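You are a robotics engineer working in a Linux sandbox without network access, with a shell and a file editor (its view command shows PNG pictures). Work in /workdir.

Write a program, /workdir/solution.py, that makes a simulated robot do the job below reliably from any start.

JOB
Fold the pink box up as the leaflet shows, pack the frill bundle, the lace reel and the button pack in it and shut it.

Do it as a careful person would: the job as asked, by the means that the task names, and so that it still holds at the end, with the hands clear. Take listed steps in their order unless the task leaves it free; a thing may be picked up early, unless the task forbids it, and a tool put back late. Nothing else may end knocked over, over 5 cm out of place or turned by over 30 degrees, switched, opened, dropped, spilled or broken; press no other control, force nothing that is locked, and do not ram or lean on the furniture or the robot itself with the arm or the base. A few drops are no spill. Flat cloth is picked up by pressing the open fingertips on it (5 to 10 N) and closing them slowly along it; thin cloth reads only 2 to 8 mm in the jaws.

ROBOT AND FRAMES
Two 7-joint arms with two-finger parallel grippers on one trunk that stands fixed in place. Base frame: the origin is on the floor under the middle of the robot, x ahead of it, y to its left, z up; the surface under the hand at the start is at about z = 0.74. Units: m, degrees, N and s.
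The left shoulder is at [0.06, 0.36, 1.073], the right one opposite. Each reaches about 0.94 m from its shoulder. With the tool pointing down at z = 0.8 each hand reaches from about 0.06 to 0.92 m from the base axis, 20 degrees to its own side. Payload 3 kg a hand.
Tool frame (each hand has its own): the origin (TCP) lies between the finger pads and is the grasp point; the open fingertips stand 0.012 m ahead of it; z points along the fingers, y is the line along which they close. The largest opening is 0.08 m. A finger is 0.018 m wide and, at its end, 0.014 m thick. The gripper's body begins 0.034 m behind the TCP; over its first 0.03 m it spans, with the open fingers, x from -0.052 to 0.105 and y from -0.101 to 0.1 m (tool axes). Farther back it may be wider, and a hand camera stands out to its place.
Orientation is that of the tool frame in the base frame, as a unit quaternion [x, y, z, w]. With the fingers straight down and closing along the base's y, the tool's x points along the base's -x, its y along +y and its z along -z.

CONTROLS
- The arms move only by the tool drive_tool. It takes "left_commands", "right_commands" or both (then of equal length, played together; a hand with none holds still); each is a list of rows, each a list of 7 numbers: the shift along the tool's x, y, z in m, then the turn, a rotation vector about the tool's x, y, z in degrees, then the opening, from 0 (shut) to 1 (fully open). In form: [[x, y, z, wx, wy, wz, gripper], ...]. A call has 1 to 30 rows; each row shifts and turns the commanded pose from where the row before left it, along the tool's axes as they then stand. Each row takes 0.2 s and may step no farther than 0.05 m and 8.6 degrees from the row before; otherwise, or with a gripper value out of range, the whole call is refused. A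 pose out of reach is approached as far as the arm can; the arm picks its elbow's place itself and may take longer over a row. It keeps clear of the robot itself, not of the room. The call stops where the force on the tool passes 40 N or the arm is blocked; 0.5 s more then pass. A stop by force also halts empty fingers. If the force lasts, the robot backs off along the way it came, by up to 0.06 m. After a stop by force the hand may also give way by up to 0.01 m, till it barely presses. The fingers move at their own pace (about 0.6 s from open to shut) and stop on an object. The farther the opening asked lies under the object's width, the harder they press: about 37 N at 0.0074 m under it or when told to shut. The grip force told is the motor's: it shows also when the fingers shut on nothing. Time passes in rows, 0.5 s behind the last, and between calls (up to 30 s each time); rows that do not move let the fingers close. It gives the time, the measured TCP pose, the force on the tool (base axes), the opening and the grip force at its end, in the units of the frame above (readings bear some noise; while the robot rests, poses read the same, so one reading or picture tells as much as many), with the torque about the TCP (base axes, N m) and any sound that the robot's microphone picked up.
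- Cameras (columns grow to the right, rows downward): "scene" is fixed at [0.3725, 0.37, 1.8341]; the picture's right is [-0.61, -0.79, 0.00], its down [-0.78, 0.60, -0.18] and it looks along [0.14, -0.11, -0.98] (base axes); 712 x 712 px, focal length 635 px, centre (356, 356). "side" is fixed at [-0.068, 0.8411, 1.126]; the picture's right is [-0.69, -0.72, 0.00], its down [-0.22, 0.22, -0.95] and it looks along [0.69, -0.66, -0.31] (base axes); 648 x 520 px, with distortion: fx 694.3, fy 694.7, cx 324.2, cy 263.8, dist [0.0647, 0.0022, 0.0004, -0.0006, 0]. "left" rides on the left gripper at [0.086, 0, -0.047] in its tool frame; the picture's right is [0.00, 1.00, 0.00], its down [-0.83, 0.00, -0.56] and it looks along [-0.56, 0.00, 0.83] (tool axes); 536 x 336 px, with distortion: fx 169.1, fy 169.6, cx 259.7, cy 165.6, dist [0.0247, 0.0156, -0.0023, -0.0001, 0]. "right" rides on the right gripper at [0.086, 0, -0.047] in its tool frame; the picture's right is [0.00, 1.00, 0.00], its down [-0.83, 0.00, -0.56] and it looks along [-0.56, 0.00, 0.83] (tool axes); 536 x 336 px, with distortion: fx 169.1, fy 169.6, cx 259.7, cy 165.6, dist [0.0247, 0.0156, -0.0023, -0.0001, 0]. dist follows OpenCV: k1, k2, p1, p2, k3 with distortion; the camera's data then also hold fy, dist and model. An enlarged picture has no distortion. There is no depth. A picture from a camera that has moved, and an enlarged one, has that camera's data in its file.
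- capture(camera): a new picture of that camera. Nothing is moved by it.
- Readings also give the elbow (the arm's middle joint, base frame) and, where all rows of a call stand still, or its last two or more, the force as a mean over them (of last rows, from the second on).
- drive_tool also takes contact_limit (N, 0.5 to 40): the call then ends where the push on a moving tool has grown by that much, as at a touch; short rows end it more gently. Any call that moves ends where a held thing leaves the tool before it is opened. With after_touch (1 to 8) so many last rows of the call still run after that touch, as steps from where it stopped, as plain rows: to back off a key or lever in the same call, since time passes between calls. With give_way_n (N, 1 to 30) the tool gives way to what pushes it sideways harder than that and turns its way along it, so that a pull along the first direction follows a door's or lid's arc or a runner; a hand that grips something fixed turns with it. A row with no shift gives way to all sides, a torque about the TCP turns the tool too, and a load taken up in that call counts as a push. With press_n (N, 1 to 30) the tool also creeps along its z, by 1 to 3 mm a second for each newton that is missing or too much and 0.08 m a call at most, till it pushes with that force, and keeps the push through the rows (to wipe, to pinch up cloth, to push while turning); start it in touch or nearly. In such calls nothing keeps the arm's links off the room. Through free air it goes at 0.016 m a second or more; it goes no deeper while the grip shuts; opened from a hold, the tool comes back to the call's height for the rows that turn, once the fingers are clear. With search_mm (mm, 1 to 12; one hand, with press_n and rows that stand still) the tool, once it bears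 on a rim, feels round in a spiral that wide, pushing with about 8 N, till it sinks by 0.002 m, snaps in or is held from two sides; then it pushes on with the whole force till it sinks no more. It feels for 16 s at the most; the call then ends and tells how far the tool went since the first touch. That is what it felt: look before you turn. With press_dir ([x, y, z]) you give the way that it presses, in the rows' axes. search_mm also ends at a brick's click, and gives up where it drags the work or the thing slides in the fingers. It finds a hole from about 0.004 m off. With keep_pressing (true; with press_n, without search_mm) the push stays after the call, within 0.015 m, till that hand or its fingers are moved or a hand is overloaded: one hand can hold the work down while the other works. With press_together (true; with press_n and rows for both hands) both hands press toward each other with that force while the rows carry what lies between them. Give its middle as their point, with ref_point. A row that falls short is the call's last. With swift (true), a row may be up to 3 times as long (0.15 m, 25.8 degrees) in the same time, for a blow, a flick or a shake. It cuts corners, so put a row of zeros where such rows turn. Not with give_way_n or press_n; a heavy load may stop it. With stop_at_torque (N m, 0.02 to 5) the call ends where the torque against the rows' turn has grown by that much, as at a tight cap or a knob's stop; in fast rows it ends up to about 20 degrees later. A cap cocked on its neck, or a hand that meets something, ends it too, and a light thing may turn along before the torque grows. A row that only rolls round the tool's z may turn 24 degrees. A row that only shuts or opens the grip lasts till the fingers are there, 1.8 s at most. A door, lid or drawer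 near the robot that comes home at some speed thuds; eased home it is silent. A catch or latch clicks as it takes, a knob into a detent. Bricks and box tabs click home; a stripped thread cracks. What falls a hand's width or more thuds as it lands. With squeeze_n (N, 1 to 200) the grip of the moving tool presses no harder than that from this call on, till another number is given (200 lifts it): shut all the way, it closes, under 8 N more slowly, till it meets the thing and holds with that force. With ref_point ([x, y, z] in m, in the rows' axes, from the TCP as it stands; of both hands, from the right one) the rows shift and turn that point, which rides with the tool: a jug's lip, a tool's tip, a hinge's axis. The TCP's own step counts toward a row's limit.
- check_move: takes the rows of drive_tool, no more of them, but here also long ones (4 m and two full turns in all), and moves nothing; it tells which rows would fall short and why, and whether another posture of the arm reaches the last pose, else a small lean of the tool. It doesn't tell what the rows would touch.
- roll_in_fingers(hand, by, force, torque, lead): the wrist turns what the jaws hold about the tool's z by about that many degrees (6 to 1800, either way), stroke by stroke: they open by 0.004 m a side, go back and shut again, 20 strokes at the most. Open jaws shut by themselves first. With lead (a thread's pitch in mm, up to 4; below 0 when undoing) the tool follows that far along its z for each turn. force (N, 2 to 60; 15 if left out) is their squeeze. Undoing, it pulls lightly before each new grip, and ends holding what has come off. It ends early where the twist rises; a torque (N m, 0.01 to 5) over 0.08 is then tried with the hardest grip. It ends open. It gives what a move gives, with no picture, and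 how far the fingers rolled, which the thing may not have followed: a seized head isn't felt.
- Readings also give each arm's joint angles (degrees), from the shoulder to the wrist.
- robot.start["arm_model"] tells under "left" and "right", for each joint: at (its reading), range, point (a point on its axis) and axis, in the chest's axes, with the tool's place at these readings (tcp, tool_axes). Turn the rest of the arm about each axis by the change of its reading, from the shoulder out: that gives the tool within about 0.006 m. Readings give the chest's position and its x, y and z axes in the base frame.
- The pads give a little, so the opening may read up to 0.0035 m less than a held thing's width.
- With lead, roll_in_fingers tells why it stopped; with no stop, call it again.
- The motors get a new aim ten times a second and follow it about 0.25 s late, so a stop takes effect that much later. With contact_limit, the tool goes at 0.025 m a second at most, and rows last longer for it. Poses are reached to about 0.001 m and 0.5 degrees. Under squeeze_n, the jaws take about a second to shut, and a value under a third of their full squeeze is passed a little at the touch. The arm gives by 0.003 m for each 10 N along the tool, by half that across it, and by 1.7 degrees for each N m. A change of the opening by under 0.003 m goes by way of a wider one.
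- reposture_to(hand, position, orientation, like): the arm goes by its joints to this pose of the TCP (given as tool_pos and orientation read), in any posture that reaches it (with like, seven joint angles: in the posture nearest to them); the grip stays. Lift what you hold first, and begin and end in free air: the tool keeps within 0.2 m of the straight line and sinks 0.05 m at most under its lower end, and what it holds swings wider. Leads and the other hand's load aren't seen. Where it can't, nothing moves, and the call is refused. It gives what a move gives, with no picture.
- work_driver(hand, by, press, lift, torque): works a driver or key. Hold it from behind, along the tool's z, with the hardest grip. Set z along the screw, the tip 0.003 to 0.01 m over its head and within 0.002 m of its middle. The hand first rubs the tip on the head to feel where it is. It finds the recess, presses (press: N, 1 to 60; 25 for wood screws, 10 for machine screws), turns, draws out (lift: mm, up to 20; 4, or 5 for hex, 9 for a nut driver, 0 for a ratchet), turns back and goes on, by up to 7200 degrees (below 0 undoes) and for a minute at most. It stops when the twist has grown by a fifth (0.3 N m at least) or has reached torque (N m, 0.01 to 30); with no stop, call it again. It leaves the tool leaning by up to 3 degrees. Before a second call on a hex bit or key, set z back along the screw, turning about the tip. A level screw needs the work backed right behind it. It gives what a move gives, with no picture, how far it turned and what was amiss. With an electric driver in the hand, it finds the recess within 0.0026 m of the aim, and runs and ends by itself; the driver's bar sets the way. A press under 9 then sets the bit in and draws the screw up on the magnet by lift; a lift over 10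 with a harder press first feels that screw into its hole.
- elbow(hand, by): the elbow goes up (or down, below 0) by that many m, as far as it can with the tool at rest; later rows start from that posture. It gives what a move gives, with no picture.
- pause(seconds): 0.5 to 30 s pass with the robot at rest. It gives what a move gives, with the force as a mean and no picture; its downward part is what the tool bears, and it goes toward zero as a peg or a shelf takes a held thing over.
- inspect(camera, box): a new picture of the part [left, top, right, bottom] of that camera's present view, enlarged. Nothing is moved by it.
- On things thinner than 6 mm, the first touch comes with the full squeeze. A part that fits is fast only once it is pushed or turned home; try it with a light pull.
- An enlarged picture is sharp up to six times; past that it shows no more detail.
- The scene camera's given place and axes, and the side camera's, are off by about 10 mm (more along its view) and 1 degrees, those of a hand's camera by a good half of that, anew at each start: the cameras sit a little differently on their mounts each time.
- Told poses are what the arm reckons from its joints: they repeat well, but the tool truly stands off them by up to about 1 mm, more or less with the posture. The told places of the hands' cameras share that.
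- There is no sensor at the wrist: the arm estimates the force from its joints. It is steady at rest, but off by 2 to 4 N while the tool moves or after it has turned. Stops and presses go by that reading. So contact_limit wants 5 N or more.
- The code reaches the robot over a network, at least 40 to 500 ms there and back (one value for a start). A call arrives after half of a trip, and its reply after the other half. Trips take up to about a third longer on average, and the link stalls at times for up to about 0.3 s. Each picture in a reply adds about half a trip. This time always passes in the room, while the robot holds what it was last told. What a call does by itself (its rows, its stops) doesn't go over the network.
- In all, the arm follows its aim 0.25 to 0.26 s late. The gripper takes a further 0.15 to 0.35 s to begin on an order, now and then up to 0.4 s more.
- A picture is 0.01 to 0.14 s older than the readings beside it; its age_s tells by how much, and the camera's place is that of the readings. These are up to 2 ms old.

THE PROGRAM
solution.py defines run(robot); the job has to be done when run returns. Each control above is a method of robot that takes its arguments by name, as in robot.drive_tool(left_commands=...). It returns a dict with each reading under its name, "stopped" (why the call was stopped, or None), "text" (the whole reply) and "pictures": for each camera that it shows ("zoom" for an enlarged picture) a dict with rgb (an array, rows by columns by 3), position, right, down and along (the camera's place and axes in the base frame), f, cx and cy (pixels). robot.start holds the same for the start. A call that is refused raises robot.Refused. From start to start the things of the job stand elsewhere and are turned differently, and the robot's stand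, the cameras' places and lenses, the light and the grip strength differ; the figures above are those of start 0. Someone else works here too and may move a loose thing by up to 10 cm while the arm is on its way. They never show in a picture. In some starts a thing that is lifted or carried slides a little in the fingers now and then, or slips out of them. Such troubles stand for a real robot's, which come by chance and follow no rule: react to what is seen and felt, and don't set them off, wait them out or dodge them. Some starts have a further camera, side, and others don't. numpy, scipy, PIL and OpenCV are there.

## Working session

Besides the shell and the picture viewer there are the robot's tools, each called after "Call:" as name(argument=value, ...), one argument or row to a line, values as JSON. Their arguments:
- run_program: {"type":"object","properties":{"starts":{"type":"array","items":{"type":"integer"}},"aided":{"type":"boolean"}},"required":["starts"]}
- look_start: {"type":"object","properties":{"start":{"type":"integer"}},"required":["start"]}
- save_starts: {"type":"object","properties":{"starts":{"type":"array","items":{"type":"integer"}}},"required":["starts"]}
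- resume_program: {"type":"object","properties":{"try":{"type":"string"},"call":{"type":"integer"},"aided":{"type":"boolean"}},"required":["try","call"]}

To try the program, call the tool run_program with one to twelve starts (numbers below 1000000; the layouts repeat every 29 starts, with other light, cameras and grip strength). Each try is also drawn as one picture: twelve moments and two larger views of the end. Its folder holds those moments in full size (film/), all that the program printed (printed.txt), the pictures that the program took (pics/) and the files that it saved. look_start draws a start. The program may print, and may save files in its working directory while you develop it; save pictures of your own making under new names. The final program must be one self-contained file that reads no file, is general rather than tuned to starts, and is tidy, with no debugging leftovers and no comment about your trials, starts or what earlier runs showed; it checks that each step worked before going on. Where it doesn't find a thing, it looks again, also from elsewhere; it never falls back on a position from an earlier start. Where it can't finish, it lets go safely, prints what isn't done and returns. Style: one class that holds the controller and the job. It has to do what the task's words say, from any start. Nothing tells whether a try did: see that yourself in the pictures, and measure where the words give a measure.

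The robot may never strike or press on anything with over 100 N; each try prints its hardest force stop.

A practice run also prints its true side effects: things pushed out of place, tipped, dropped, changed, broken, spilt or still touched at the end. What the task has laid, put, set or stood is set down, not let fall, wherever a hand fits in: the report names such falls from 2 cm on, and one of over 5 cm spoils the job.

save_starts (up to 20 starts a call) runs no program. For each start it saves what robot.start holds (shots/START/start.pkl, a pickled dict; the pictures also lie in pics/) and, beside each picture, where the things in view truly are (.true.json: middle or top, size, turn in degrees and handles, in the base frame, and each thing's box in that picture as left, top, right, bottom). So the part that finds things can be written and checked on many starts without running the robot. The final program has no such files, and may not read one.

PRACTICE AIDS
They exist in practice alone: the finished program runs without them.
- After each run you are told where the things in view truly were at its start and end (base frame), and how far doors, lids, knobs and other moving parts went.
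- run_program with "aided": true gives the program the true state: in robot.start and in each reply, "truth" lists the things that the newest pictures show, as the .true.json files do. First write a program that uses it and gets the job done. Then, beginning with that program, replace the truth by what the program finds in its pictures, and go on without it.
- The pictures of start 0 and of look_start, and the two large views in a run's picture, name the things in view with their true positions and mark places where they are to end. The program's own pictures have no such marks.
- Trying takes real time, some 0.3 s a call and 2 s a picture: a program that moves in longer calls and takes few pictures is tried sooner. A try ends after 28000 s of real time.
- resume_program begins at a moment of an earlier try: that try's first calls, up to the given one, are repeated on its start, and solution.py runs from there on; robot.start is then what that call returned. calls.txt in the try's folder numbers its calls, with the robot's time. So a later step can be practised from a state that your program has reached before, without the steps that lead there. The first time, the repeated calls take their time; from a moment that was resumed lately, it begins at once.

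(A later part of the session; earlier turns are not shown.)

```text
truly, parts that move: pink box front wall turns from 90 (shut) to 0 (open) degrees: -0 at the start, -0 to 90.5 on the way, 89.5 at the end; pink box wall top turns from 90 (shut) to 0 (open) degrees: -0 at the start, -0 to 98.4 on the way, 80.5 at the end; pink box inner wall turns from 90 (shut) to 0 (open) degrees: -0 at the start, -0 to 110 on the way, 98.6 at the end; pink box lid flap turns from 90 (shut) to 0 (open) degrees: 0 at the start, -1.5 to 112.5 on the way, 89.3 at the end; pink box right front ear turns from 90 (shut) to 0 (open) degrees: -0 at the start, -22.3 to 143.7 on the way, 89.6 at the end; pink box right lid wing turns from 90 (shut) to 0 (open) degrees: 0 at the start, -0.1 to 148 on the way, 88 at the end; pink box right side turns from 90 (shut) to 0 (open) degrees: 0 at the start, -0.6 to 146 on the way, 89.3 at the end; pink box left front ear turns from 90 (shut) to 0 (open) degrees: -0 at the start, -27.9 to 145.8 on the way, 89.6 at the end
The box is folded, packed and shut.

start 1003: the program ran to its end; ended at 928 s after 440 calls; force stops 0; side effects: none; picture: runs/119_start1003/film.png
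truly, at the start (base frame, m): pink box middle [0.494, 0.089, 0.741], turned -175.0 degrees; frill bundle middle [0.464, 0.439, 0.75], turned -7.0 degrees; pink box inside top [0.494, 0.087, 0.743], turned -175.0 degrees; lace reel middle [0.533, -0.469, 0.75], turned 80.0 degrees; button pack middle [0.352, -0.351, 0.75], turned 75.0 degrees; pink box lid flap middle [0.523, -0.22, 0.741], turned to 0.0 degrees (shut 90.0, open 0.0); pink box lid middle [0.514, -0.121, 0.741], turned to 0.0 degrees (shut 90.0, open 0.0); pink box front wall middle [0.484, 0.197, 0.741], turned to -0.0 degrees (shut 90.0, open 0.0); pink box wall top middle [0.481, 0.226, 0.741], turned to -0.0 degrees (shut 90.0, open 0.0); pink box inner wall middle [0.478, 0.256, 0.741], turned to -0.0 degrees (shut 90.0, open 0.0); pink box right lid wing middle [0.398, -0.136, 0.741], turned to 0.0 degrees (shut 90.0, open 0.0); pink box left front ear middle [0.611, 0.208, 0.741], turned to -0.0 degrees (shut 90.0, open 0.0); pink box left lid wing middle [0.631, -0.114, 0.741], turned to 0.0 degrees (shut 90.0, open 0.0); pink box left side middle [0.622, 0.101, 0.741], turned to 0.0 degrees (shut 90.0, open 0.0); pink box right front ear middle [0.356, 0.184, 0.741], turned to -0.0 degrees (shut 90.0, open 0.0); pink box back wall middle [0.504, -0.019, 0.741], turned to -0.0 degrees (shut 90.0, open 0.0)
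truly, at the end (base frame, m): pink box middle [0.47, 0.032, 0.741], turned 180.0 degrees; frill bundle middle [0.503, 0.049, 0.753], turned -180.0 degrees; pink box inside top [0.47, 0.031, 0.743], turned 180.0 degrees; lace reel middle [0.506, -0.012, 0.753], turned -10.0 degrees; button pack middle [0.42, 0.002, 0.753], turned -90.0 degrees; pink box wall top middle [0.47, 0.111, 0.795], turned to 79.7 degrees (shut 90.0, open 0.0); pink box front wall middle [0.47, 0.114, 0.768], turned to 89.6 degrees (shut 90.0, open 0.0); pink box inner wall middle [0.47, 0.107, 0.77], turned to 99.4 degrees (shut 90.0, open 0.0); pink box lid flap middle [0.47, 0.103, 0.77], turned to 89.1 degrees (shut 90.0, open 0.0); pink box right front ear middle [0.398, 0.111, 0.768], turned to 89.6 degrees (shut 90.0, open 0.0); pink box left front ear middle [0.543, 0.111, 0.768], turned to 89.6 degrees (shut 90.0, open 0.0); pink box lid middle [0.47, 0.027, 0.793], turned to 91.1 degrees (shut 90.0, open 0.0); pink box left lid wing middle [0.567, 0.03, 0.773], turned to 89.6 degrees (shut 90.0, open 0.0); pink box right lid wing middle [0.372, 0.03, 0.773], turned to 88.0 degrees (shut 90.0, open 0.0); pink box right side middle [0.368, 0.032, 0.768], turned to 89.3 degrees (shut 90.0, open 0.0); pink box left side middle [0.572, 0.032, 0.768], turned to 89.6 degrees (shut 90.0, open 0.0)
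truly, parts that move: pink box lid flap turns from 90 (shut) to 0 (open) degrees: 0 at the start, 0 to 111.8 on the way, 89.1 at the end; pink box lid turns from 90 (shut) to 0 (open) degrees: 0 at the start, -1.9 to 91.1 on the way, 91.1 at the end; pink box front wall turns from 90 (shut) to 0 (open) degrees: -0 at the start, -0 to 90.5 on the way, 89.6 at the end; pink box wall top turns from 90 (shut) to 0 (open) degrees: -0 at the start, -0 to 98.3 on the way, 79.7 at the end; pink box inner wall turns from 90 (shut) to 0 (open) degrees: -0 at the start, -0 to 112.3 on the way, 99.4 at the end; pink box right lid wing turns from 90 (shut) to 0 (open) degrees: 0 at the start, -0.1 to 147.2 on the way, 88 at the end; pink box left front ear turns from 90 (shut) to 0 (open) degrees: -0 at the start, -27.9 to 144.8 on the way, 89.6 at the end; pink box left lid wing turns from 90 (shut) to 0 (open) degrees: 0 at the start, -0.1 to 152.6 on the way, 89.6 at the end
The box is folded, packed and shut.

start 1004: the program ran to its end; ended at 954 s after 495 calls; force stops 1, the hardest at 40 N; side effects: none; picture: runs/119_start1004/film.png
truly, at the start (base frame, m): pink box middle [0.415, 0.022, 0.741], turned -157.0 degrees; frill bundle middle [0.479, 0.272, 0.75], turned 77.0 degrees; pink box inside top [0.416, 0.021, 0.743], turned -157.0 degrees; lace reel middle [0.3, -0.32, 0.75], turned -24.0 degrees; button pack middle [0.475, -0.49, 0.75], turned 67.0 degrees; pink box right lid wing middle [0.392, -0.221, 0.741], turned to 0.0 degrees (shut 90.0, open 0.0); pink box lid flap middle [0.537, -0.262, 0.741], turned to 0.0 degrees (shut 90.0, open 0.0); pink box left side middle [0.533, 0.073, 0.741], turned to 0.0 degrees (shut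 90.0, open 0.0); pink box lid middle [0.498, -0.172, 0.741], turned to 0.0 degrees (shut 90.0, open 0.0); pink box left front ear middle [0.491, 0.172, 0.741], turned to -0.0 degrees (shut 90.0, open 0.0); pink box right back ear middle [0.34, -0.127, 0.741], turned to 0.0 degrees (shut 90.0, open 0.0); pink box left back ear middle [0.575, -0.026, 0.741], turned to 0.0 degrees (shut 90.0, open 0.0); pink box back wall middle [0.458, -0.077, 0.741], turned to -0.0 degrees (shut 90.0, open 0.0); box leaflet middle [0.805, -0.058, 0.873], turned -88.0 degrees; pink box front wall middle [0.373, 0.122, 0.741], turned to -0.0 degrees (shut 90.0, open 0.0); pink box wall top middle [0.361, 0.149, 0.741], turned to -0.0 degrees (shut 90.0, open 0.0)
truly, at the end (base frame, m): pink box middle [0.481, 0.032, 0.741], turned -180.0 degrees; frill bundle middle [0.514, 0.052, 0.753], turned -179.0 degrees; pink box inside top [0.481, 0.03, 0.743], turned -180.0 degrees; lace reel middle [0.517, -0.009, 0.753], turned -114.0 degrees; button pack middle [0.432, 0.001, 0.753], turned -89.0 degrees; pink box wall top middle [0.481, 0.111, 0.795], turned to 82.0 degrees (shut 90.0, open 0.0); pink box front wall middle [0.481, 0.114, 0.768], turned to 89.5 degrees (shut 90.0, open 0.0); pink box inner wall middle [0.481, 0.107, 0.769], turned to 97.1 degrees (shut 90.0, open 0.0); pink box lid flap middle [0.481, 0.103, 0.771], turned to 89.2 degrees (shut 90.0, open 0.0); pink box right front ear middle [0.408, 0.11, 0.768], turned to 89.6 degrees (shut 90.0, open 0.0); pink box left front ear middle [0.553, 0.111, 0.768], turned to 89.6 degrees (shut 90.0, open 0.0); pink box lid middle [0.481, 0.027, 0.794], turned to 90.9 degrees (shut 90.0, open 0.0); pink box right lid wing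 middle [0.383, 0.029, 0.773], turned to 88.0 degrees (shut 90.0, open 0.0); pink box left lid wing middle [0.579, 0.03, 0.773], turned to 88.6 degrees (shut 90.0, open 0.0); pink box right side middle [0.379, 0.032, 0.768], turned to 89.3 degrees (shut 90.0, open 0.0); pink box left side middle [0.583, 0.032, 0.768], turned to 89.6 degrees (shut 90.0, open 0.0)
truly, parts that move: pink box right lid wing turns from 90 (shut) to 0 (open) degrees: 0 at the start, -0.1 to 146.8 on the way, 88 at the end; pink box lid flap turns from 90 (shut) to 0 (open) degrees: 0 at the start, -0.1 to 111.7 on the way, 89.2 at the end; pink box left side turns from 90 (shut) to 0 (open) degrees: 0 at the start, 0 to 146.1 on the way, 89.6 at the end; pink box lid turns from 90 (shut) to 0 (open) degrees: 0 at the start, -1 to 90.9 on the way, 90.9 at the end; pink box left front ear turns from 90 (shut) to 0 (open) degrees: -0 at the start, -27.4 to 144 on the way, 89.6 at the end; pink box right back ear turns from 90 (shut) to 0 (open) degrees: 0 at the start, -21.8 to 142.3 on the way, 89.6 at the end; pink box left back ear turns from 90 (shut) to 0 (open) degrees: 0 at the start, -27.3 to 142 on the way, 89.6 at the end; pink box back wall turns from 90 (shut) to 0 (open) degrees: -0 at the start, -1.9 to 90.5 on the way, 89.5 at the end
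Trying again, as stopped in row 2 (right hand): the force on the tool passed its limit at 40 N (the readings are from after the stop); the commanded pose is now the measured one.
Trying again, as the frill bundle met something as it was lowered.
Nothing was put back, as the frill bundle slipped from the fingers.
The box is folded, packed and shut.

start 1005: the program ran to its end; ended at 896 s after 448 calls; force stops 0; side effects: none; picture: runs/119_start1005/film.png
truly, at the start (base frame, m): pink box middle [0.558, 0.111, 0.741], turned -160.0 degrees; frill bundle middle [0.58, 0.538, 0.75], turned 65.0 degrees; pink box inside top [0.559, 0.11, 0.743], turned -160.0 degrees; lace reel middle [0.603, -0.418, 0.75], turned -146.0 degrees; button pack middle [0.489, -0.382, 0.75], turned -95.0 degrees; pink box front wall middle [0.521, 0.213, 0.741], turned to -0.0 degrees (shut 90.0, open 0.0); pink box left front ear middle [0.642, 0.256, 0.741], turned to -0.0 degrees (shut 90.0, open 0.0); pink box wall top middle [0.511, 0.241, 0.741], turned to -0.0 degrees (shut 90.0, open 0.0); pink box inner wall middle [0.501, 0.269, 0.741], turned to -0.0 degrees (shut 90.0, open 0.0); pink box left side middle [0.679, 0.155, 0.741], turned to 0.0 degrees (shut 90.0, open 0.0); pink box right front ear middle [0.401, 0.168, 0.741], turned to -0.0 degrees (shut 90.0, open 0.0); pink box back wall middle [0.595, 0.009, 0.741], turned to -0.0 degrees (shut 90.0, open 0.0); pink box right side middle [0.438, 0.067, 0.741], turned to 0.0 degrees (shut 90.0, open 0.0); pink box left back ear middle [0.715, 0.054, 0.741], turned to 0.0 degrees (shut 90.0, open 0.0); pink box lid flap middle [0.664, -0.18, 0.741], turned to 0.0 degrees (shut 90.0, open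 0.0); pink box right back ear middle [0.475, -0.034, 0.741], turned to 0.0 degrees (shut 90.0, open 0.0)
truly, at the end (base frame, m): pink box middle [0.48, 0.033, 0.741], turned -179.0 degrees; frill bundle middle [0.513, 0.049, 0.753], turned -179.0 degrees; pink box inside top [0.48, 0.031, 0.743], turned -179.0 degrees; lace reel middle [0.514, -0.011, 0.753], turned 125.0 degrees; button pack middle [0.429, 0.003, 0.753], turned 91.0 degrees; pink box wall top middle [0.48, 0.111, 0.795], turned to 80.9 degrees (shut 90.0, open 0.0); pink box front wall middle [0.48, 0.115, 0.768], turned to 89.5 degrees (shut 90.0, open 0.0); pink box inner wall middle [0.48, 0.108, 0.77], turned to 98.3 degrees (shut 90.0, open 0.0); pink box lid flap middle [0.48, 0.104, 0.77], turned to 89.4 degrees (shut 90.0, open 0.0); pink box left front ear middle [0.552, 0.112, 0.768], turned to 89.6 degrees (shut 90.0, open 0.0); pink box right front ear middle [0.407, 0.11, 0.768], turned to 89.6 degrees (shut 90.0, open 0.0); pink box lid middle [0.481, 0.028, 0.793], turned to 90.8 degrees (shut 90.0, open 0.0); pink box left lid wing middle [0.578, 0.032, 0.773], turned to 89.5 degrees (shut 90.0, open 0.0); pink box right lid wing middle [0.383, 0.03, 0.773], turned to 88.0 degrees (shut 90.0, open 0.0); pink box left side middle [0.582, 0.034, 0.768], turned to 89.3 degrees (shut 90.0, open 0.0); pink box right side middle [0.379, 0.032, 0.768], turned to 89.3 degrees (shut 90.0, open 0.0)
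truly, parts that move: pink box front wall turns from 90 (shut) to 0 (open) degrees: -0 at the start, -0 to 90.5 on the way, 89.5 at the end; pink box left front ear turns from 90 (shut) to 0 (open) degrees: -0 at the start, -26.4 to 146 on the way, 89.6 at the end; pink box wall top turns from 90 (shut) to 0 (open) degrees: -0 at the start, -0 to 98.1 on the way, 80.9 at the end; pink box inner wall turns from 90 (shut) to 0 (open) degrees: -0 at the start, -0 to 109.8 on the way, 98.3 at the end; pink box left side turns from 90 (shut) to 0 (open) degrees: 0 at the start, -0.1 to 145.8 on the way, 89.3 at the end; pink box right front ear turns from 90 (shut) to 0 (open) degrees: -0 at the start, -18.5 to 143.5 on the way, 89.6 at the end; pink box back wall turns from 90 (shut) to 0 (open) degrees: -0 at the start, -1.9 to 90.5 on the way, 90 at the end; pink box right side turns from 90 (shut) to 0 (open) degrees: 0 at the start, -0.2 to 144.5 on the way, 89.3 at the end
The box is folded, packed and shut.

start 1015: the program ran to its end; ended at 1107 s after 467 calls; force stops 0; side effects: none; picture: runs/119_start1015/film.png
truly, at the start (base frame, m): pink box middle [0.589, 0.255, 0.741], turned 166.0 degrees; frill bundle middle [0.508, 0.54, 0.75], turned -177.0 degrees; pink box inside top [0.589, 0.254, 0.743], turned 166.0 degrees; lace reel middle [0.629, -0.276, 0.75], turned -14.0 degrees; button pack middle [0.641, -0.136, 0.75], turned -23.0 degrees; pink box right front ear middle [0.491, 0.391, 0.741], turned to -0.0 degrees (shut 90.0, open 0.0); pink box right side middle [0.465, 0.287, 0.741], turned to 0.0 degrees (shut 90.0, open 0.0); pink box lid flap middle [0.513, -0.045, 0.741], turned to 0.0 degrees (shut 90.0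, open 0.0); pink box front wall middle [0.616, 0.36, 0.741], turned to -0.0 degrees (shut 90.0, open 0.0); pink box wall top middle [0.623, 0.389, 0.741], turned to -0.0 degrees (shut 90.0, open 0.0); pink box inner wall middle [0.63, 0.418, 0.741], turned to -0.0 degrees (shut 90.0, open 0.0); pink box lid middle [0.537, 0.051, 0.741], turned to 0.0 degrees (shut 90.0, open 0.0); pink box right lid wing middle [0.423, 0.076, 0.741], turned to 0.0 degrees (shut 90.0, open 0.0); pink box right back ear middle [0.439, 0.183, 0.741], turned to 0.0 degrees (shut 90.0, open 0.0); pink box back wall middle [0.563, 0.15, 0.741], turned to -0.0 degrees (shut 90.0, open 0.0); pink box left lid wing middle [0.65, 0.018, 0.741], turned to 0.0 degrees (shut 90.0, open 0.0)
truly, at the end (base frame, m): pink box middle [0.481, 0.034, 0.741], turned -180.0 degrees; frill bundle middle [0.513, 0.052, 0.753], turned 2.0 degrees; pink box inside top [0.481, 0.033, 0.743], turned -180.0 degrees; lace reel middle [0.515, -0.008, 0.753], turned -104.0 degrees; button pack middle [0.431, 0.002, 0.753], turned -89.0 degrees; pink box wall top middle [0.48, 0.113, 0.795], turned to 81.3 degrees (shut 90.0, open 0.0); pink box front wall middle [0.48, 0.116, 0.768], turned to 89.5 degrees (shut 90.0, open 0.0); pink box inner wall middle [0.48, 0.109, 0.769], turned to 97.8 degrees (shut 90.0, open 0.0); pink box lid flap middle [0.48, 0.106, 0.771], turned to 89.4 degrees (shut 90.0, open 0.0); pink box left front ear middle [0.553, 0.113, 0.768], turned to 89.6 degrees (shut 90.0, open 0.0); pink box right front ear middle [0.408, 0.112, 0.768], turned to 89.6 degrees (shut 90.0, open 0.0); pink box lid middle [0.481, 0.029, 0.794], turned to 90.8 degrees (shut 90.0, open 0.0); pink box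 left lid wing middle [0.578, 0.033, 0.773], turned to 89.7 degrees (shut 90.0, open 0.0); pink box right lid wing middle [0.383, 0.032, 0.773], turned to 88.0 degrees (shut 90.0, open 0.0); pink box left side middle [0.582, 0.035, 0.768], turned to 89.5 degrees (shut 90.0, open 0.0); pink box right side middle [0.379, 0.034, 0.768], turned to 89.3 degrees (shut 90.0, open 0.0)
truly, parts that move: pink box right front ear turns from 90 (shut) to 0 (open) degrees: -0 at the start, -20.3 to 141.7 on the way, 89.6 at the end; pink box right side turns from 90 (shut) to 0 (open) degrees: 0 at the start, -0.2 to 145.2 on the way, 89.3 at the end; pink box lid flap turns from 90 (shut) to 0 (open) degrees: 0 at the start, -0.3 to 112.6 on the way, 89.4 at the end; pink box front wall turns from 90 (shut) to 0 (open) degrees: -0 at the start, -0 to 90.5 on the way, 89.5 at the end; pink box wall top turns from 90 (shut) to 0 (open) degrees: -0 at the start, -0 to 98.2 on the way, 81.3 at the end; pink box inner wall turns from 90 (shut) to 0 (open) degrees: -0 at the start, -0 to 108 on the way, 97.8 at the end; pink box lid turns from 90 (shut) to 0 (open) degrees: 0 at the start, -1.6 to 90.8 on the way, 90.8 at the end; pink box right lid wing turns from 90 (shut) to 0 (open) degrees: 0 at the start, -0.1 to 143.1 on the way, 88 at the end
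The box is folded, packed and shut.

start 1016: the program ran to its end; ended at 965 s after 451 calls; force stops 0; side effects: none; picture: runs/119_start1016/film.png
truly, at the start (base frame, m): pink box middle [0.589, 0.149, 0.741], turned 172.0 degrees; frill bundle middle [0.434, 0.408, 0.75], turned 158.0 degrees; pink box inside top [0.589, 0.148, 0.743], turned 172.0 degrees; lace reel middle [0.454, -0.42, 0.75], turned -168.0 degrees; button pack middle [0.606, -0.362, 0.75], turned -61.0 degrees; pink box front wall middle [0.605, 0.256, 0.741], turned to -0.0 degrees (shut 90.0, open 0.0); pink box wall top middle [0.61, 0.286, 0.741], turned to -0.0 degrees (shut 90.0, open 0.0); pink box inner wall middle [0.614, 0.315, 0.741], turned to -0.0 degrees (shut 90.0, open 0.0); pink box lid flap middle [0.544, -0.157, 0.741], turned to 0.0 degrees (shut 90.0, open 0.0); pink box left front ear middle [0.732, 0.237, 0.741], turned to -0.0 degrees (shut 90.0, open 0.0); pink box left side middle [0.716, 0.13, 0.741], turned to 0.0 degrees (shut 90.0, open 0.0); pink box right front ear middle [0.478, 0.274, 0.741], turned to -0.0 degrees (shut 90.0, open 0.0); pink box right side middle [0.463, 0.168, 0.741], turned to 0.0 degrees (shut 90.0, open 0.0); pink box back wall middle [0.574, 0.042, 0.741], turned to -0.0 degrees (shut 90.0, open 0.0); pink box right lid wing middle [0.442, -0.046, 0.741], turned to 0.0 degrees (shut 90.0, open 0.0); pink box lid middle [0.558, -0.06, 0.741], turned to 0.0 degrees (shut 90.0, open 0.0)
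truly, at the end (base frame, m): pink box middle [0.479, 0.035, 0.741], turned -180.0 degrees; frill bundle middle [0.511, 0.052, 0.753], turned 1.0 degrees; pink box inside top [0.479, 0.034, 0.743], turned -180.0 degrees; lace reel middle [0.515, -0.008, 0.753], turned 103.0 degrees; button pack middle [0.429, 0.003, 0.753], turned 90.0 degrees; pink box wall top middle [0.479, 0.114, 0.795], turned to 81.0 degrees (shut 90.0, open 0.0); pink box front wall middle [0.479, 0.117, 0.768], turned to 89.5 degrees (shut 90.0, open 0.0); pink box inner wall middle [0.479, 0.11, 0.77], turned to 98.2 degrees (shut 90.0, open 0.0); pink box lid flap middle [0.479, 0.107, 0.77], turned to 89.3 degrees (shut 90.0, open 0.0); pink box left front ear middle [0.551, 0.114, 0.768], turned to 89.6 degrees (shut 90.0, open 0.0); pink box right front ear middle [0.406, 0.113, 0.768], turned to 89.6 degrees (shut 90.0, open 0.0); pink box lid middle [0.479, 0.03, 0.793], turned to 90.9 degrees (shut 90.0, open 0.0); pink box left lid wing middle [0.576, 0.034, 0.773], turned to 89.1 degrees (shut 90.0, open 0.0); pink box right lid wing middle [0.381, 0.033, 0.773], turned to 88.0 degrees (shut 90.0, open 0.0); pink box left side middle [0.581, 0.036, 0.768], turned to 89.6 degrees (shut 90.0, open 0.0); pink box right side middle [0.377, 0.035, 0.768], turned to 89.3 degrees (shut 90.0, open 0.0)
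truly, parts that move: pink box front wall turns from 90 (shut) to 0 (open) degrees: -0 at the start, -0 to 90.5 on the way, 89.5 at the end; pink box wall top turns from 90 (shut) to 0 (open) degrees: -0 at the start, -0 to 98.2 on the way, 81 at the end; pink box inner wall turns from 90 (shut) to 0 (open) degrees: -0 at the start, -0 to 109.3 on the way, 98.2 at the end; pink box lid flap turns from 90 (shut) to 0 (open) degrees: 0 at the start, -0.5 to 115.1 on the way, 89.3 at the end; pink box left front ear turns from 90 (shut) to 0 (open) degrees: -0 at the start, -27.1 to 143.5 on the way, 89.6 at the end; pink box left side turns from 90 (shut) to 0 (open) degrees: 0 at the start, 0 to 146 on the way, 89.6 at the end; pink box right front ear turns from 90 (shut) to 0 (open) degrees: -0 at the start, -18.5 to 144.4 on the way, 89.6 at the end; pink box right side turns from 90 (shut) to 0 (open) degrees: 0 at the start, -0.3 to 144.5 on the way, 89.3 at the end
The box is folded, packed and shut.

start 1017: the program ran to its end; ended at 798 s after 412 calls; force stops 0; side effects: none; picture: runs/119_start1017/film.png
truly, at the start (base frame, m): pink box middle [0.623, 0.076, 0.741], turned -167.0 degrees; frill bundle middle [0.584, 0.382, 0.75], turned -86.0 degrees; pink box inside top [0.623, 0.074, 0.743], turned -167.0 degrees; lace reel middle [0.452, -0.215, 0.75], turned 50.0 degrees; button pack middle [0.633, -0.432, 0.75], turned -31.0 degrees; pink box right lid wing middle [0.558, -0.16, 0.741], turned to 0.0 degrees (shut 90.0, open 0.0); pink box lid flap middle [0.694, -0.226, 0.741], turned to 0.0 degrees (shut 90.0, open 0.0); pink box lid middle [0.672, -0.13, 0.741], turned to 0.0 degrees (shut 90.0, open 0.0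); pink box inner wall middle [0.584, 0.239, 0.741], turned to -0.0 degrees (shut 90.0, open 0.0); pink box wall top middle [0.591, 0.21, 0.741], turned to -0.0 degrees (shut 90.0, open 0.0); pink box front wall middle [0.598, 0.181, 0.741], turned to -0.0 degrees (shut 90.0, open 0.0); pink box right back ear middle [0.523, -0.058, 0.741], turned to 0.0 degrees (shut 90.0, open 0.0); pink box right front ear middle [0.474, 0.151, 0.741], turned to -0.0 degrees (shut 90.0, open 0.0); pink box back wall middle [0.648, -0.03, 0.741], turned to -0.0 degrees (shut 90.0, open 0.0); pink box left lid wing middle [0.787, -0.106, 0.741], turned to 0.0 degrees (shut 90.0, open 0.0); pink box right side middle [0.498, 0.046, 0.741], turned to 0.0 degrees (shut 90.0, open 0.0)
truly, at the end (base frame, m): pink box middle [0.516, -0.006, 0.741], turned -90.0 degrees; frill bundle middle [0.525, 0.14, 0.77], turned -90.0 degrees; pink box inside top [0.518, -0.006, 0.743], turned -90.0 degrees; lace reel middle [0.5, -0.381, 0.75], turned 55.0 degrees; button pack middle [0.633, -0.432, 0.75], turned -31.0 degrees; pink box left side middle [0.516, 0.095, 0.768], turned to 90.7 degrees (shut 90.0, open 0.0); pink box left lid wing middle [0.688, 0.092, 0.841], turned to 89.2 degrees (shut 90.0, open 0.0); pink box left back ear middle [0.595, 0.066, 0.768], turned to 87.1 degrees (shut 90.0, open 0.0); pink box left front ear middle [0.437, 0.066, 0.768], turned to 89.6 degrees (shut 90.0, open 0.0); pink box wall top middle [0.438, -0.006, 0.795], turned to 80.5 degrees (shut 90.0, open 0.0); pink box inner wall middle [0.441, -0.006, 0.77], turned to 98.6 degrees (shut 90.0, open 0.0); pink box front wall middle [0.434, -0.006, 0.768], turned to 89.6 degrees (shut 90.0, open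 0.0); pink box back wall middle [0.618, -0.006, 0.758], turned to 38.9 degrees (shut 90.0, open 0.0); pink box lid middle [0.699, -0.005, 0.823], turned to -0.3 degrees (shut 90.0, open 0.0); pink box lid flap middle [0.755, -0.005, 0.892], turned to 61.8 degrees (shut 90.0, open 0.0); pink box right back ear middle [0.597, -0.079, 0.769], turned to 84.7 degrees (shut 90.0, open 0.0)
truly, parts that move: pink box right lid wing turns from 90 (shut) to 0 (open) degrees: 0 at the start, -1.5 to 145.3 on the way, 85.1 at the end; pink box lid flap turns from 90 (shut) to 0 (open) degrees: 0 at the start, -0.8 to 107.4 on the way, 61.8 at the end; pink box lid turns from 90 (shut) to 0 (open) degrees: 0 at the start, -1.8 to 9.8 on the way, -0.3 at the end; pink box inner wall turns from 90 (shut) to 0 (open) degrees: -0 at the start, -0 to 109.6 on the way, 98.6 at the end; pink box wall top turns from 90 (shut) to 0 (open) degrees: -0 at the start, -0 to 97.5 on the way, 80.5 at the end; pink box front wall turns from 90 (shut) to 0 (open) degrees: -0 at the start, -0 to 90.5 on the way, 89.6 at the end; pink box right back ear turns from 90 (shut) to 0 (open) degrees: 0 at the start, -22.4 to 142.2 on the way, 84.7 at the end; pink box right front ear turns from 90 (shut) to 0 (open) degrees: -0 at the start, -22.2 to 143.2 on the way, 89.7 at the end
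Trying again, as stopped in row 12 (left hand): the held thing left the tool; the commanded pose is now the measured one.
Nothing was put back, as the frill bundle slipped from the fingers.
Trying again, as a finger came down on the frill bundle.
Trying again, as a finger came down on the frill bundle.
Trying again, as a finger came down on the frill bundle.
Stopped, as a finger came down on the frill bundle. Not done: packing the frill bundle, packing the lace reel, packing the button pack, shutting the lid.

start 1018: the program ran to its end; ended at 896 s after 441 calls; force stops 0; side effects: none; picture: runs/119_start1018/film.png
truly, at the start (base frame, m): pink box middle [0.549, 0.118, 0.741], turned 178.0 degrees; frill bundle middle [0.517, 0.48, 0.75], turned 144.0 degrees; pink box inside top [0.549, 0.116, 0.743], turned 178.0 degrees; lace reel middle [0.446, -0.406, 0.75], turned 121.0 degrees; button pack middle [0.524, -0.302, 0.75], turned 101.0 degrees; pink box lid flap middle [0.54, -0.192, 0.741], turned to 0.0 degrees (shut 90.0, open 0.0); pink box front wall middle [0.552, 0.226, 0.741], turned to -0.0 degrees (shut 90.0, open 0.0); pink box wall top middle [0.553, 0.256, 0.741], turned to -0.0 degrees (shut 90.0, open 0.0); pink box inner wall middle [0.554, 0.285, 0.741], turned to -0.0 degrees (shut 90.0, open 0.0); pink box right front ear middle [0.424, 0.229, 0.741], turned to -0.0 degrees (shut 90.0, open 0.0); pink box lid middle [0.543, -0.094, 0.741], turned to 0.0 degrees (shut 90.0, open 0.0); pink box left lid wing middle [0.66, -0.101, 0.741], turned to 0.0 degrees (shut 90.0, open 0.0); pink box right side middle [0.421, 0.121, 0.741], turned to 0.0 degrees (shut 90.0, open 0.0); pink box left front ear middle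 [0.68, 0.221, 0.741], turned to -0.0 degrees (shut 90.0, open 0.0); pink box left side middle [0.677, 0.114, 0.741], turned to 0.0 degrees (shut 90.0, open 0.0); pink box right lid wing middle [0.425, -0.093, 0.741], turned to 0.0 degrees (shut 90.0, open 0.0)
truly, at the end (base frame, m): pink box middle [0.481, 0.033, 0.741], turned -179.0 degrees; frill bundle middle [0.513, 0.049, 0.753], turned 4.0 degrees; pink box inside top [0.481, 0.031, 0.743], turned -179.0 degrees; lace reel middle [0.516, -0.009, 0.753], turned 31.0 degrees; button pack middle [0.431, -0.001, 0.753], turned -90.0 degrees; pink box wall top middle [0.48, 0.111, 0.795], turned to 80.7 degrees (shut 90.0, open 0.0); pink box front wall middle [0.48, 0.114, 0.768], turned to 89.5 degrees (shut 90.0, open 0.0); pink box inner wall middle [0.48, 0.107, 0.77], turned to 98.5 degrees (shut 90.0, open 0.0); pink box lid flap middle [0.48, 0.104, 0.771], turned to 89.4 degrees (shut 90.0, open 0.0); pink box left front ear middle [0.552, 0.112, 0.768], turned to 89.6 degrees (shut 90.0, open 0.0); pink box right front ear middle [0.407, 0.11, 0.768], turned to 89.6 degrees (shut 90.0, open 0.0); pink box lid middle [0.481, 0.027, 0.794], turned to 90.7 degrees (shut 90.0, open 0.0); pink box left lid wing middle [0.578, 0.032, 0.773], turned to 88.0 degrees (shut 90.0, open 0.0); pink box right lid wing middle [0.383, 0.03, 0.773], turned to 88.0 degrees (shut 90.0, open 0.0); pink box left side middle [0.582, 0.034, 0.768], turned to 89.6 degrees (shut 90.0, open 0.0); pink box right side middle [0.379, 0.032, 0.768], turned to 89.3 degrees (shut 90.0, open 0.0)
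truly, parts that move: pink box lid flap turns from 90 (shut) to 0 (open) degrees: 0 at the start, -1.9 to 112.3 on the way, 89.4 at the end; pink box front wall turns from 90 (shut) to 0 (open) degrees: -0 at the start, -0 to 90.5 on the way, 89.5 at the end; pink box wall top turns from 90 (shut) to 0 (open) degrees: -0 at the start, -0 to 98.4 on the way, 80.7 at the end; pink box inner wall turns from 90 (shut) to 0 (open) degrees: -0 at the start, -0 to 110.1 on the way, 98.5 at the end; pink box right front ear turns from 90 (shut) to 0 (open) degrees: -0 at the start, -17.1 to 143 on the way, 89.6 at the end; pink box lid turns from 90 (shut) to 0 (open) degrees: 0 at the start, -0.7 to 90.7 on the way, 90.7 at the end; pink box left lid wing turns from 90 (shut) to 0 (open) degrees: 0 at the start, 0 to 148.4 on the way, 88 at the end; pink box right side turns from 90 (shut) to 0 (open) degrees: 0 at the start, 0 to 143.9 on the way, 89.3 at the end
The box is folded, packed and shut.
```

View /workdir/runs/119_start1017/film.png

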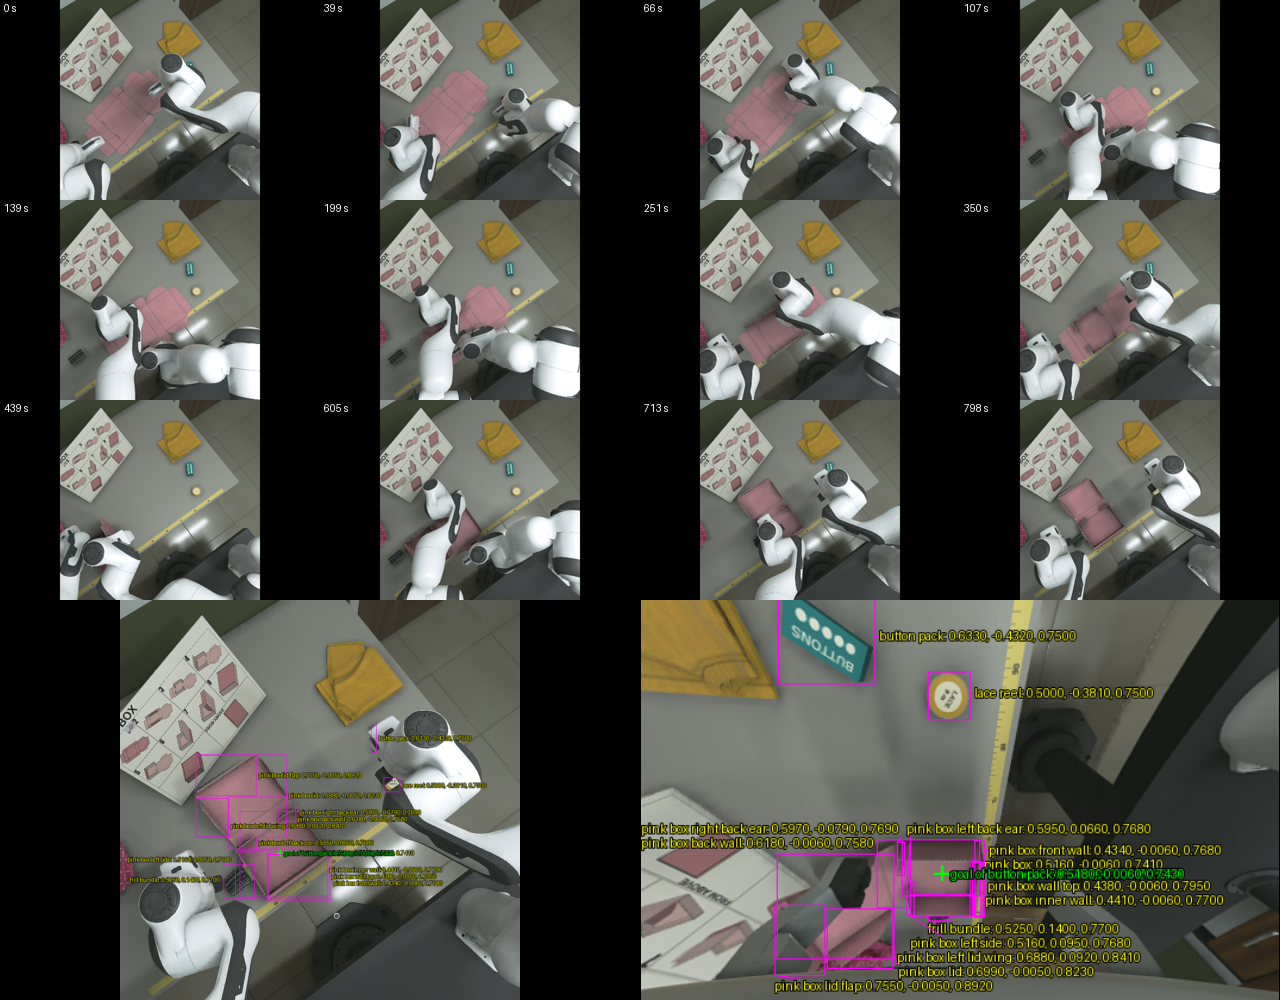

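```bash
cd /workdir; ls runs/119_start1017/pics/*.png | tail -32 | xargs -n1 basename | tr '\n' ' '; tail -62 runs/119_start1017/calls.txt | awk '{printf "%s:%s:%s ",$1,$2,substr($4,1,3)}'; echo; cat f/c_vision.py | sed -n '/def look/,$p'
```

```text
345_left.png 346_right.png 358_left.png 359_right.png 373_left.png 374_right.png 386_left.png 387_right.png 389_left.png 391_left.png 398_right.png 405_left.png 406_right.png 408_left.png 410_left.png 411_right.png 413_left.png 415_left.png 422_left.png 423_right.png 425_left.png 428_left.png 435_left.png 436_right.png 438_left.png 440_left.png 447_left.png 448_right.png 450_left.png 452_left.png 454_left.png 456_left.png 351:707.9:cap 352:711.4:dri 353:713.1:dri 354:714.8:dri 355:716.8:dri 356:719.1:dri 357:719.2:cap 358:719.5:cap 359:722.3:dri 360:722.5:cap 361:726.6:dri 362:726.8:cap 363:727.0:cap 364:730.6:dri 365:730.8:cap 366:732.6:dri 367:732.8:cap 368:734.0:dri 369:736.4:dri 370:737.6:dri 371:739.3:dri 372:742.0:dri 373:745.6:dri 374:746.0:cap 375:746.2:cap 376:749.1:dri 377:749.3:cap 378:751.1:dri 379:751.2:cap 380:752.4:dri 381:754.8:dri 382:756.1:dri 383:757.7:dri 384:760.4:dri 385:762.3:dri 386:762.4:cap 387:762.6:cap 388:765.6:dri 389:765.8:cap 390:767.6:dri 391:767.8:cap 392:768.9:dri 393:771.4:dri 394:772.7:dri 395:774.4:dri 396:777.0:dri 397:778.8:dri 398:779.0:cap 399:779.2:cap 400:782.2:dri 401:782.3:cap 402:784.1:dri 403:784.3:cap 404:786.3:dri 405:786.4:cap 406:788.2:dri 407:788.4:cap 408:789.6:dri 409:792.2:dri 410:793.5:dri 411:795.1:dri 412:797.8:dri 
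    def lookout(self, arm, near=0, rise=0):
        """The path to where a hand's camera has the box in view from the arm's own side."""
        if abs(self.axes[0, 1]) > 0.7:
            pose = self.pose((arm * 280, -20 - near, 190 + rise), camera=arm * EX, gap=80)
        elif arm == LID and self.angle('back wall') > 15:
            pose = self.pose((near, 330, 230 + rise), camera=EY, gap=80)
        else:
            pose = self.pose((near, 35 + arm * 225, 200 + rise), camera=arm * EY, gap=80)
        return self.lifted(arm, 130) + [pose]

    def look(self, *loose):
        """Lifts the hands and puts the box frame on the box as it now stands; loose creases may have any angle."""
        for near, rise in ((0, 0), (-50, 60), (50, 110)):
            self.move_pair(lambda arm: self.lookout(arm, near, rise), still=3)
            self.settle()
            views = [self.take(hand) for hand in HANDS]
            if self.find_box(views, loose):
                return views
            loose = CREASES
        raise RuntimeError('the box was not made out')
```

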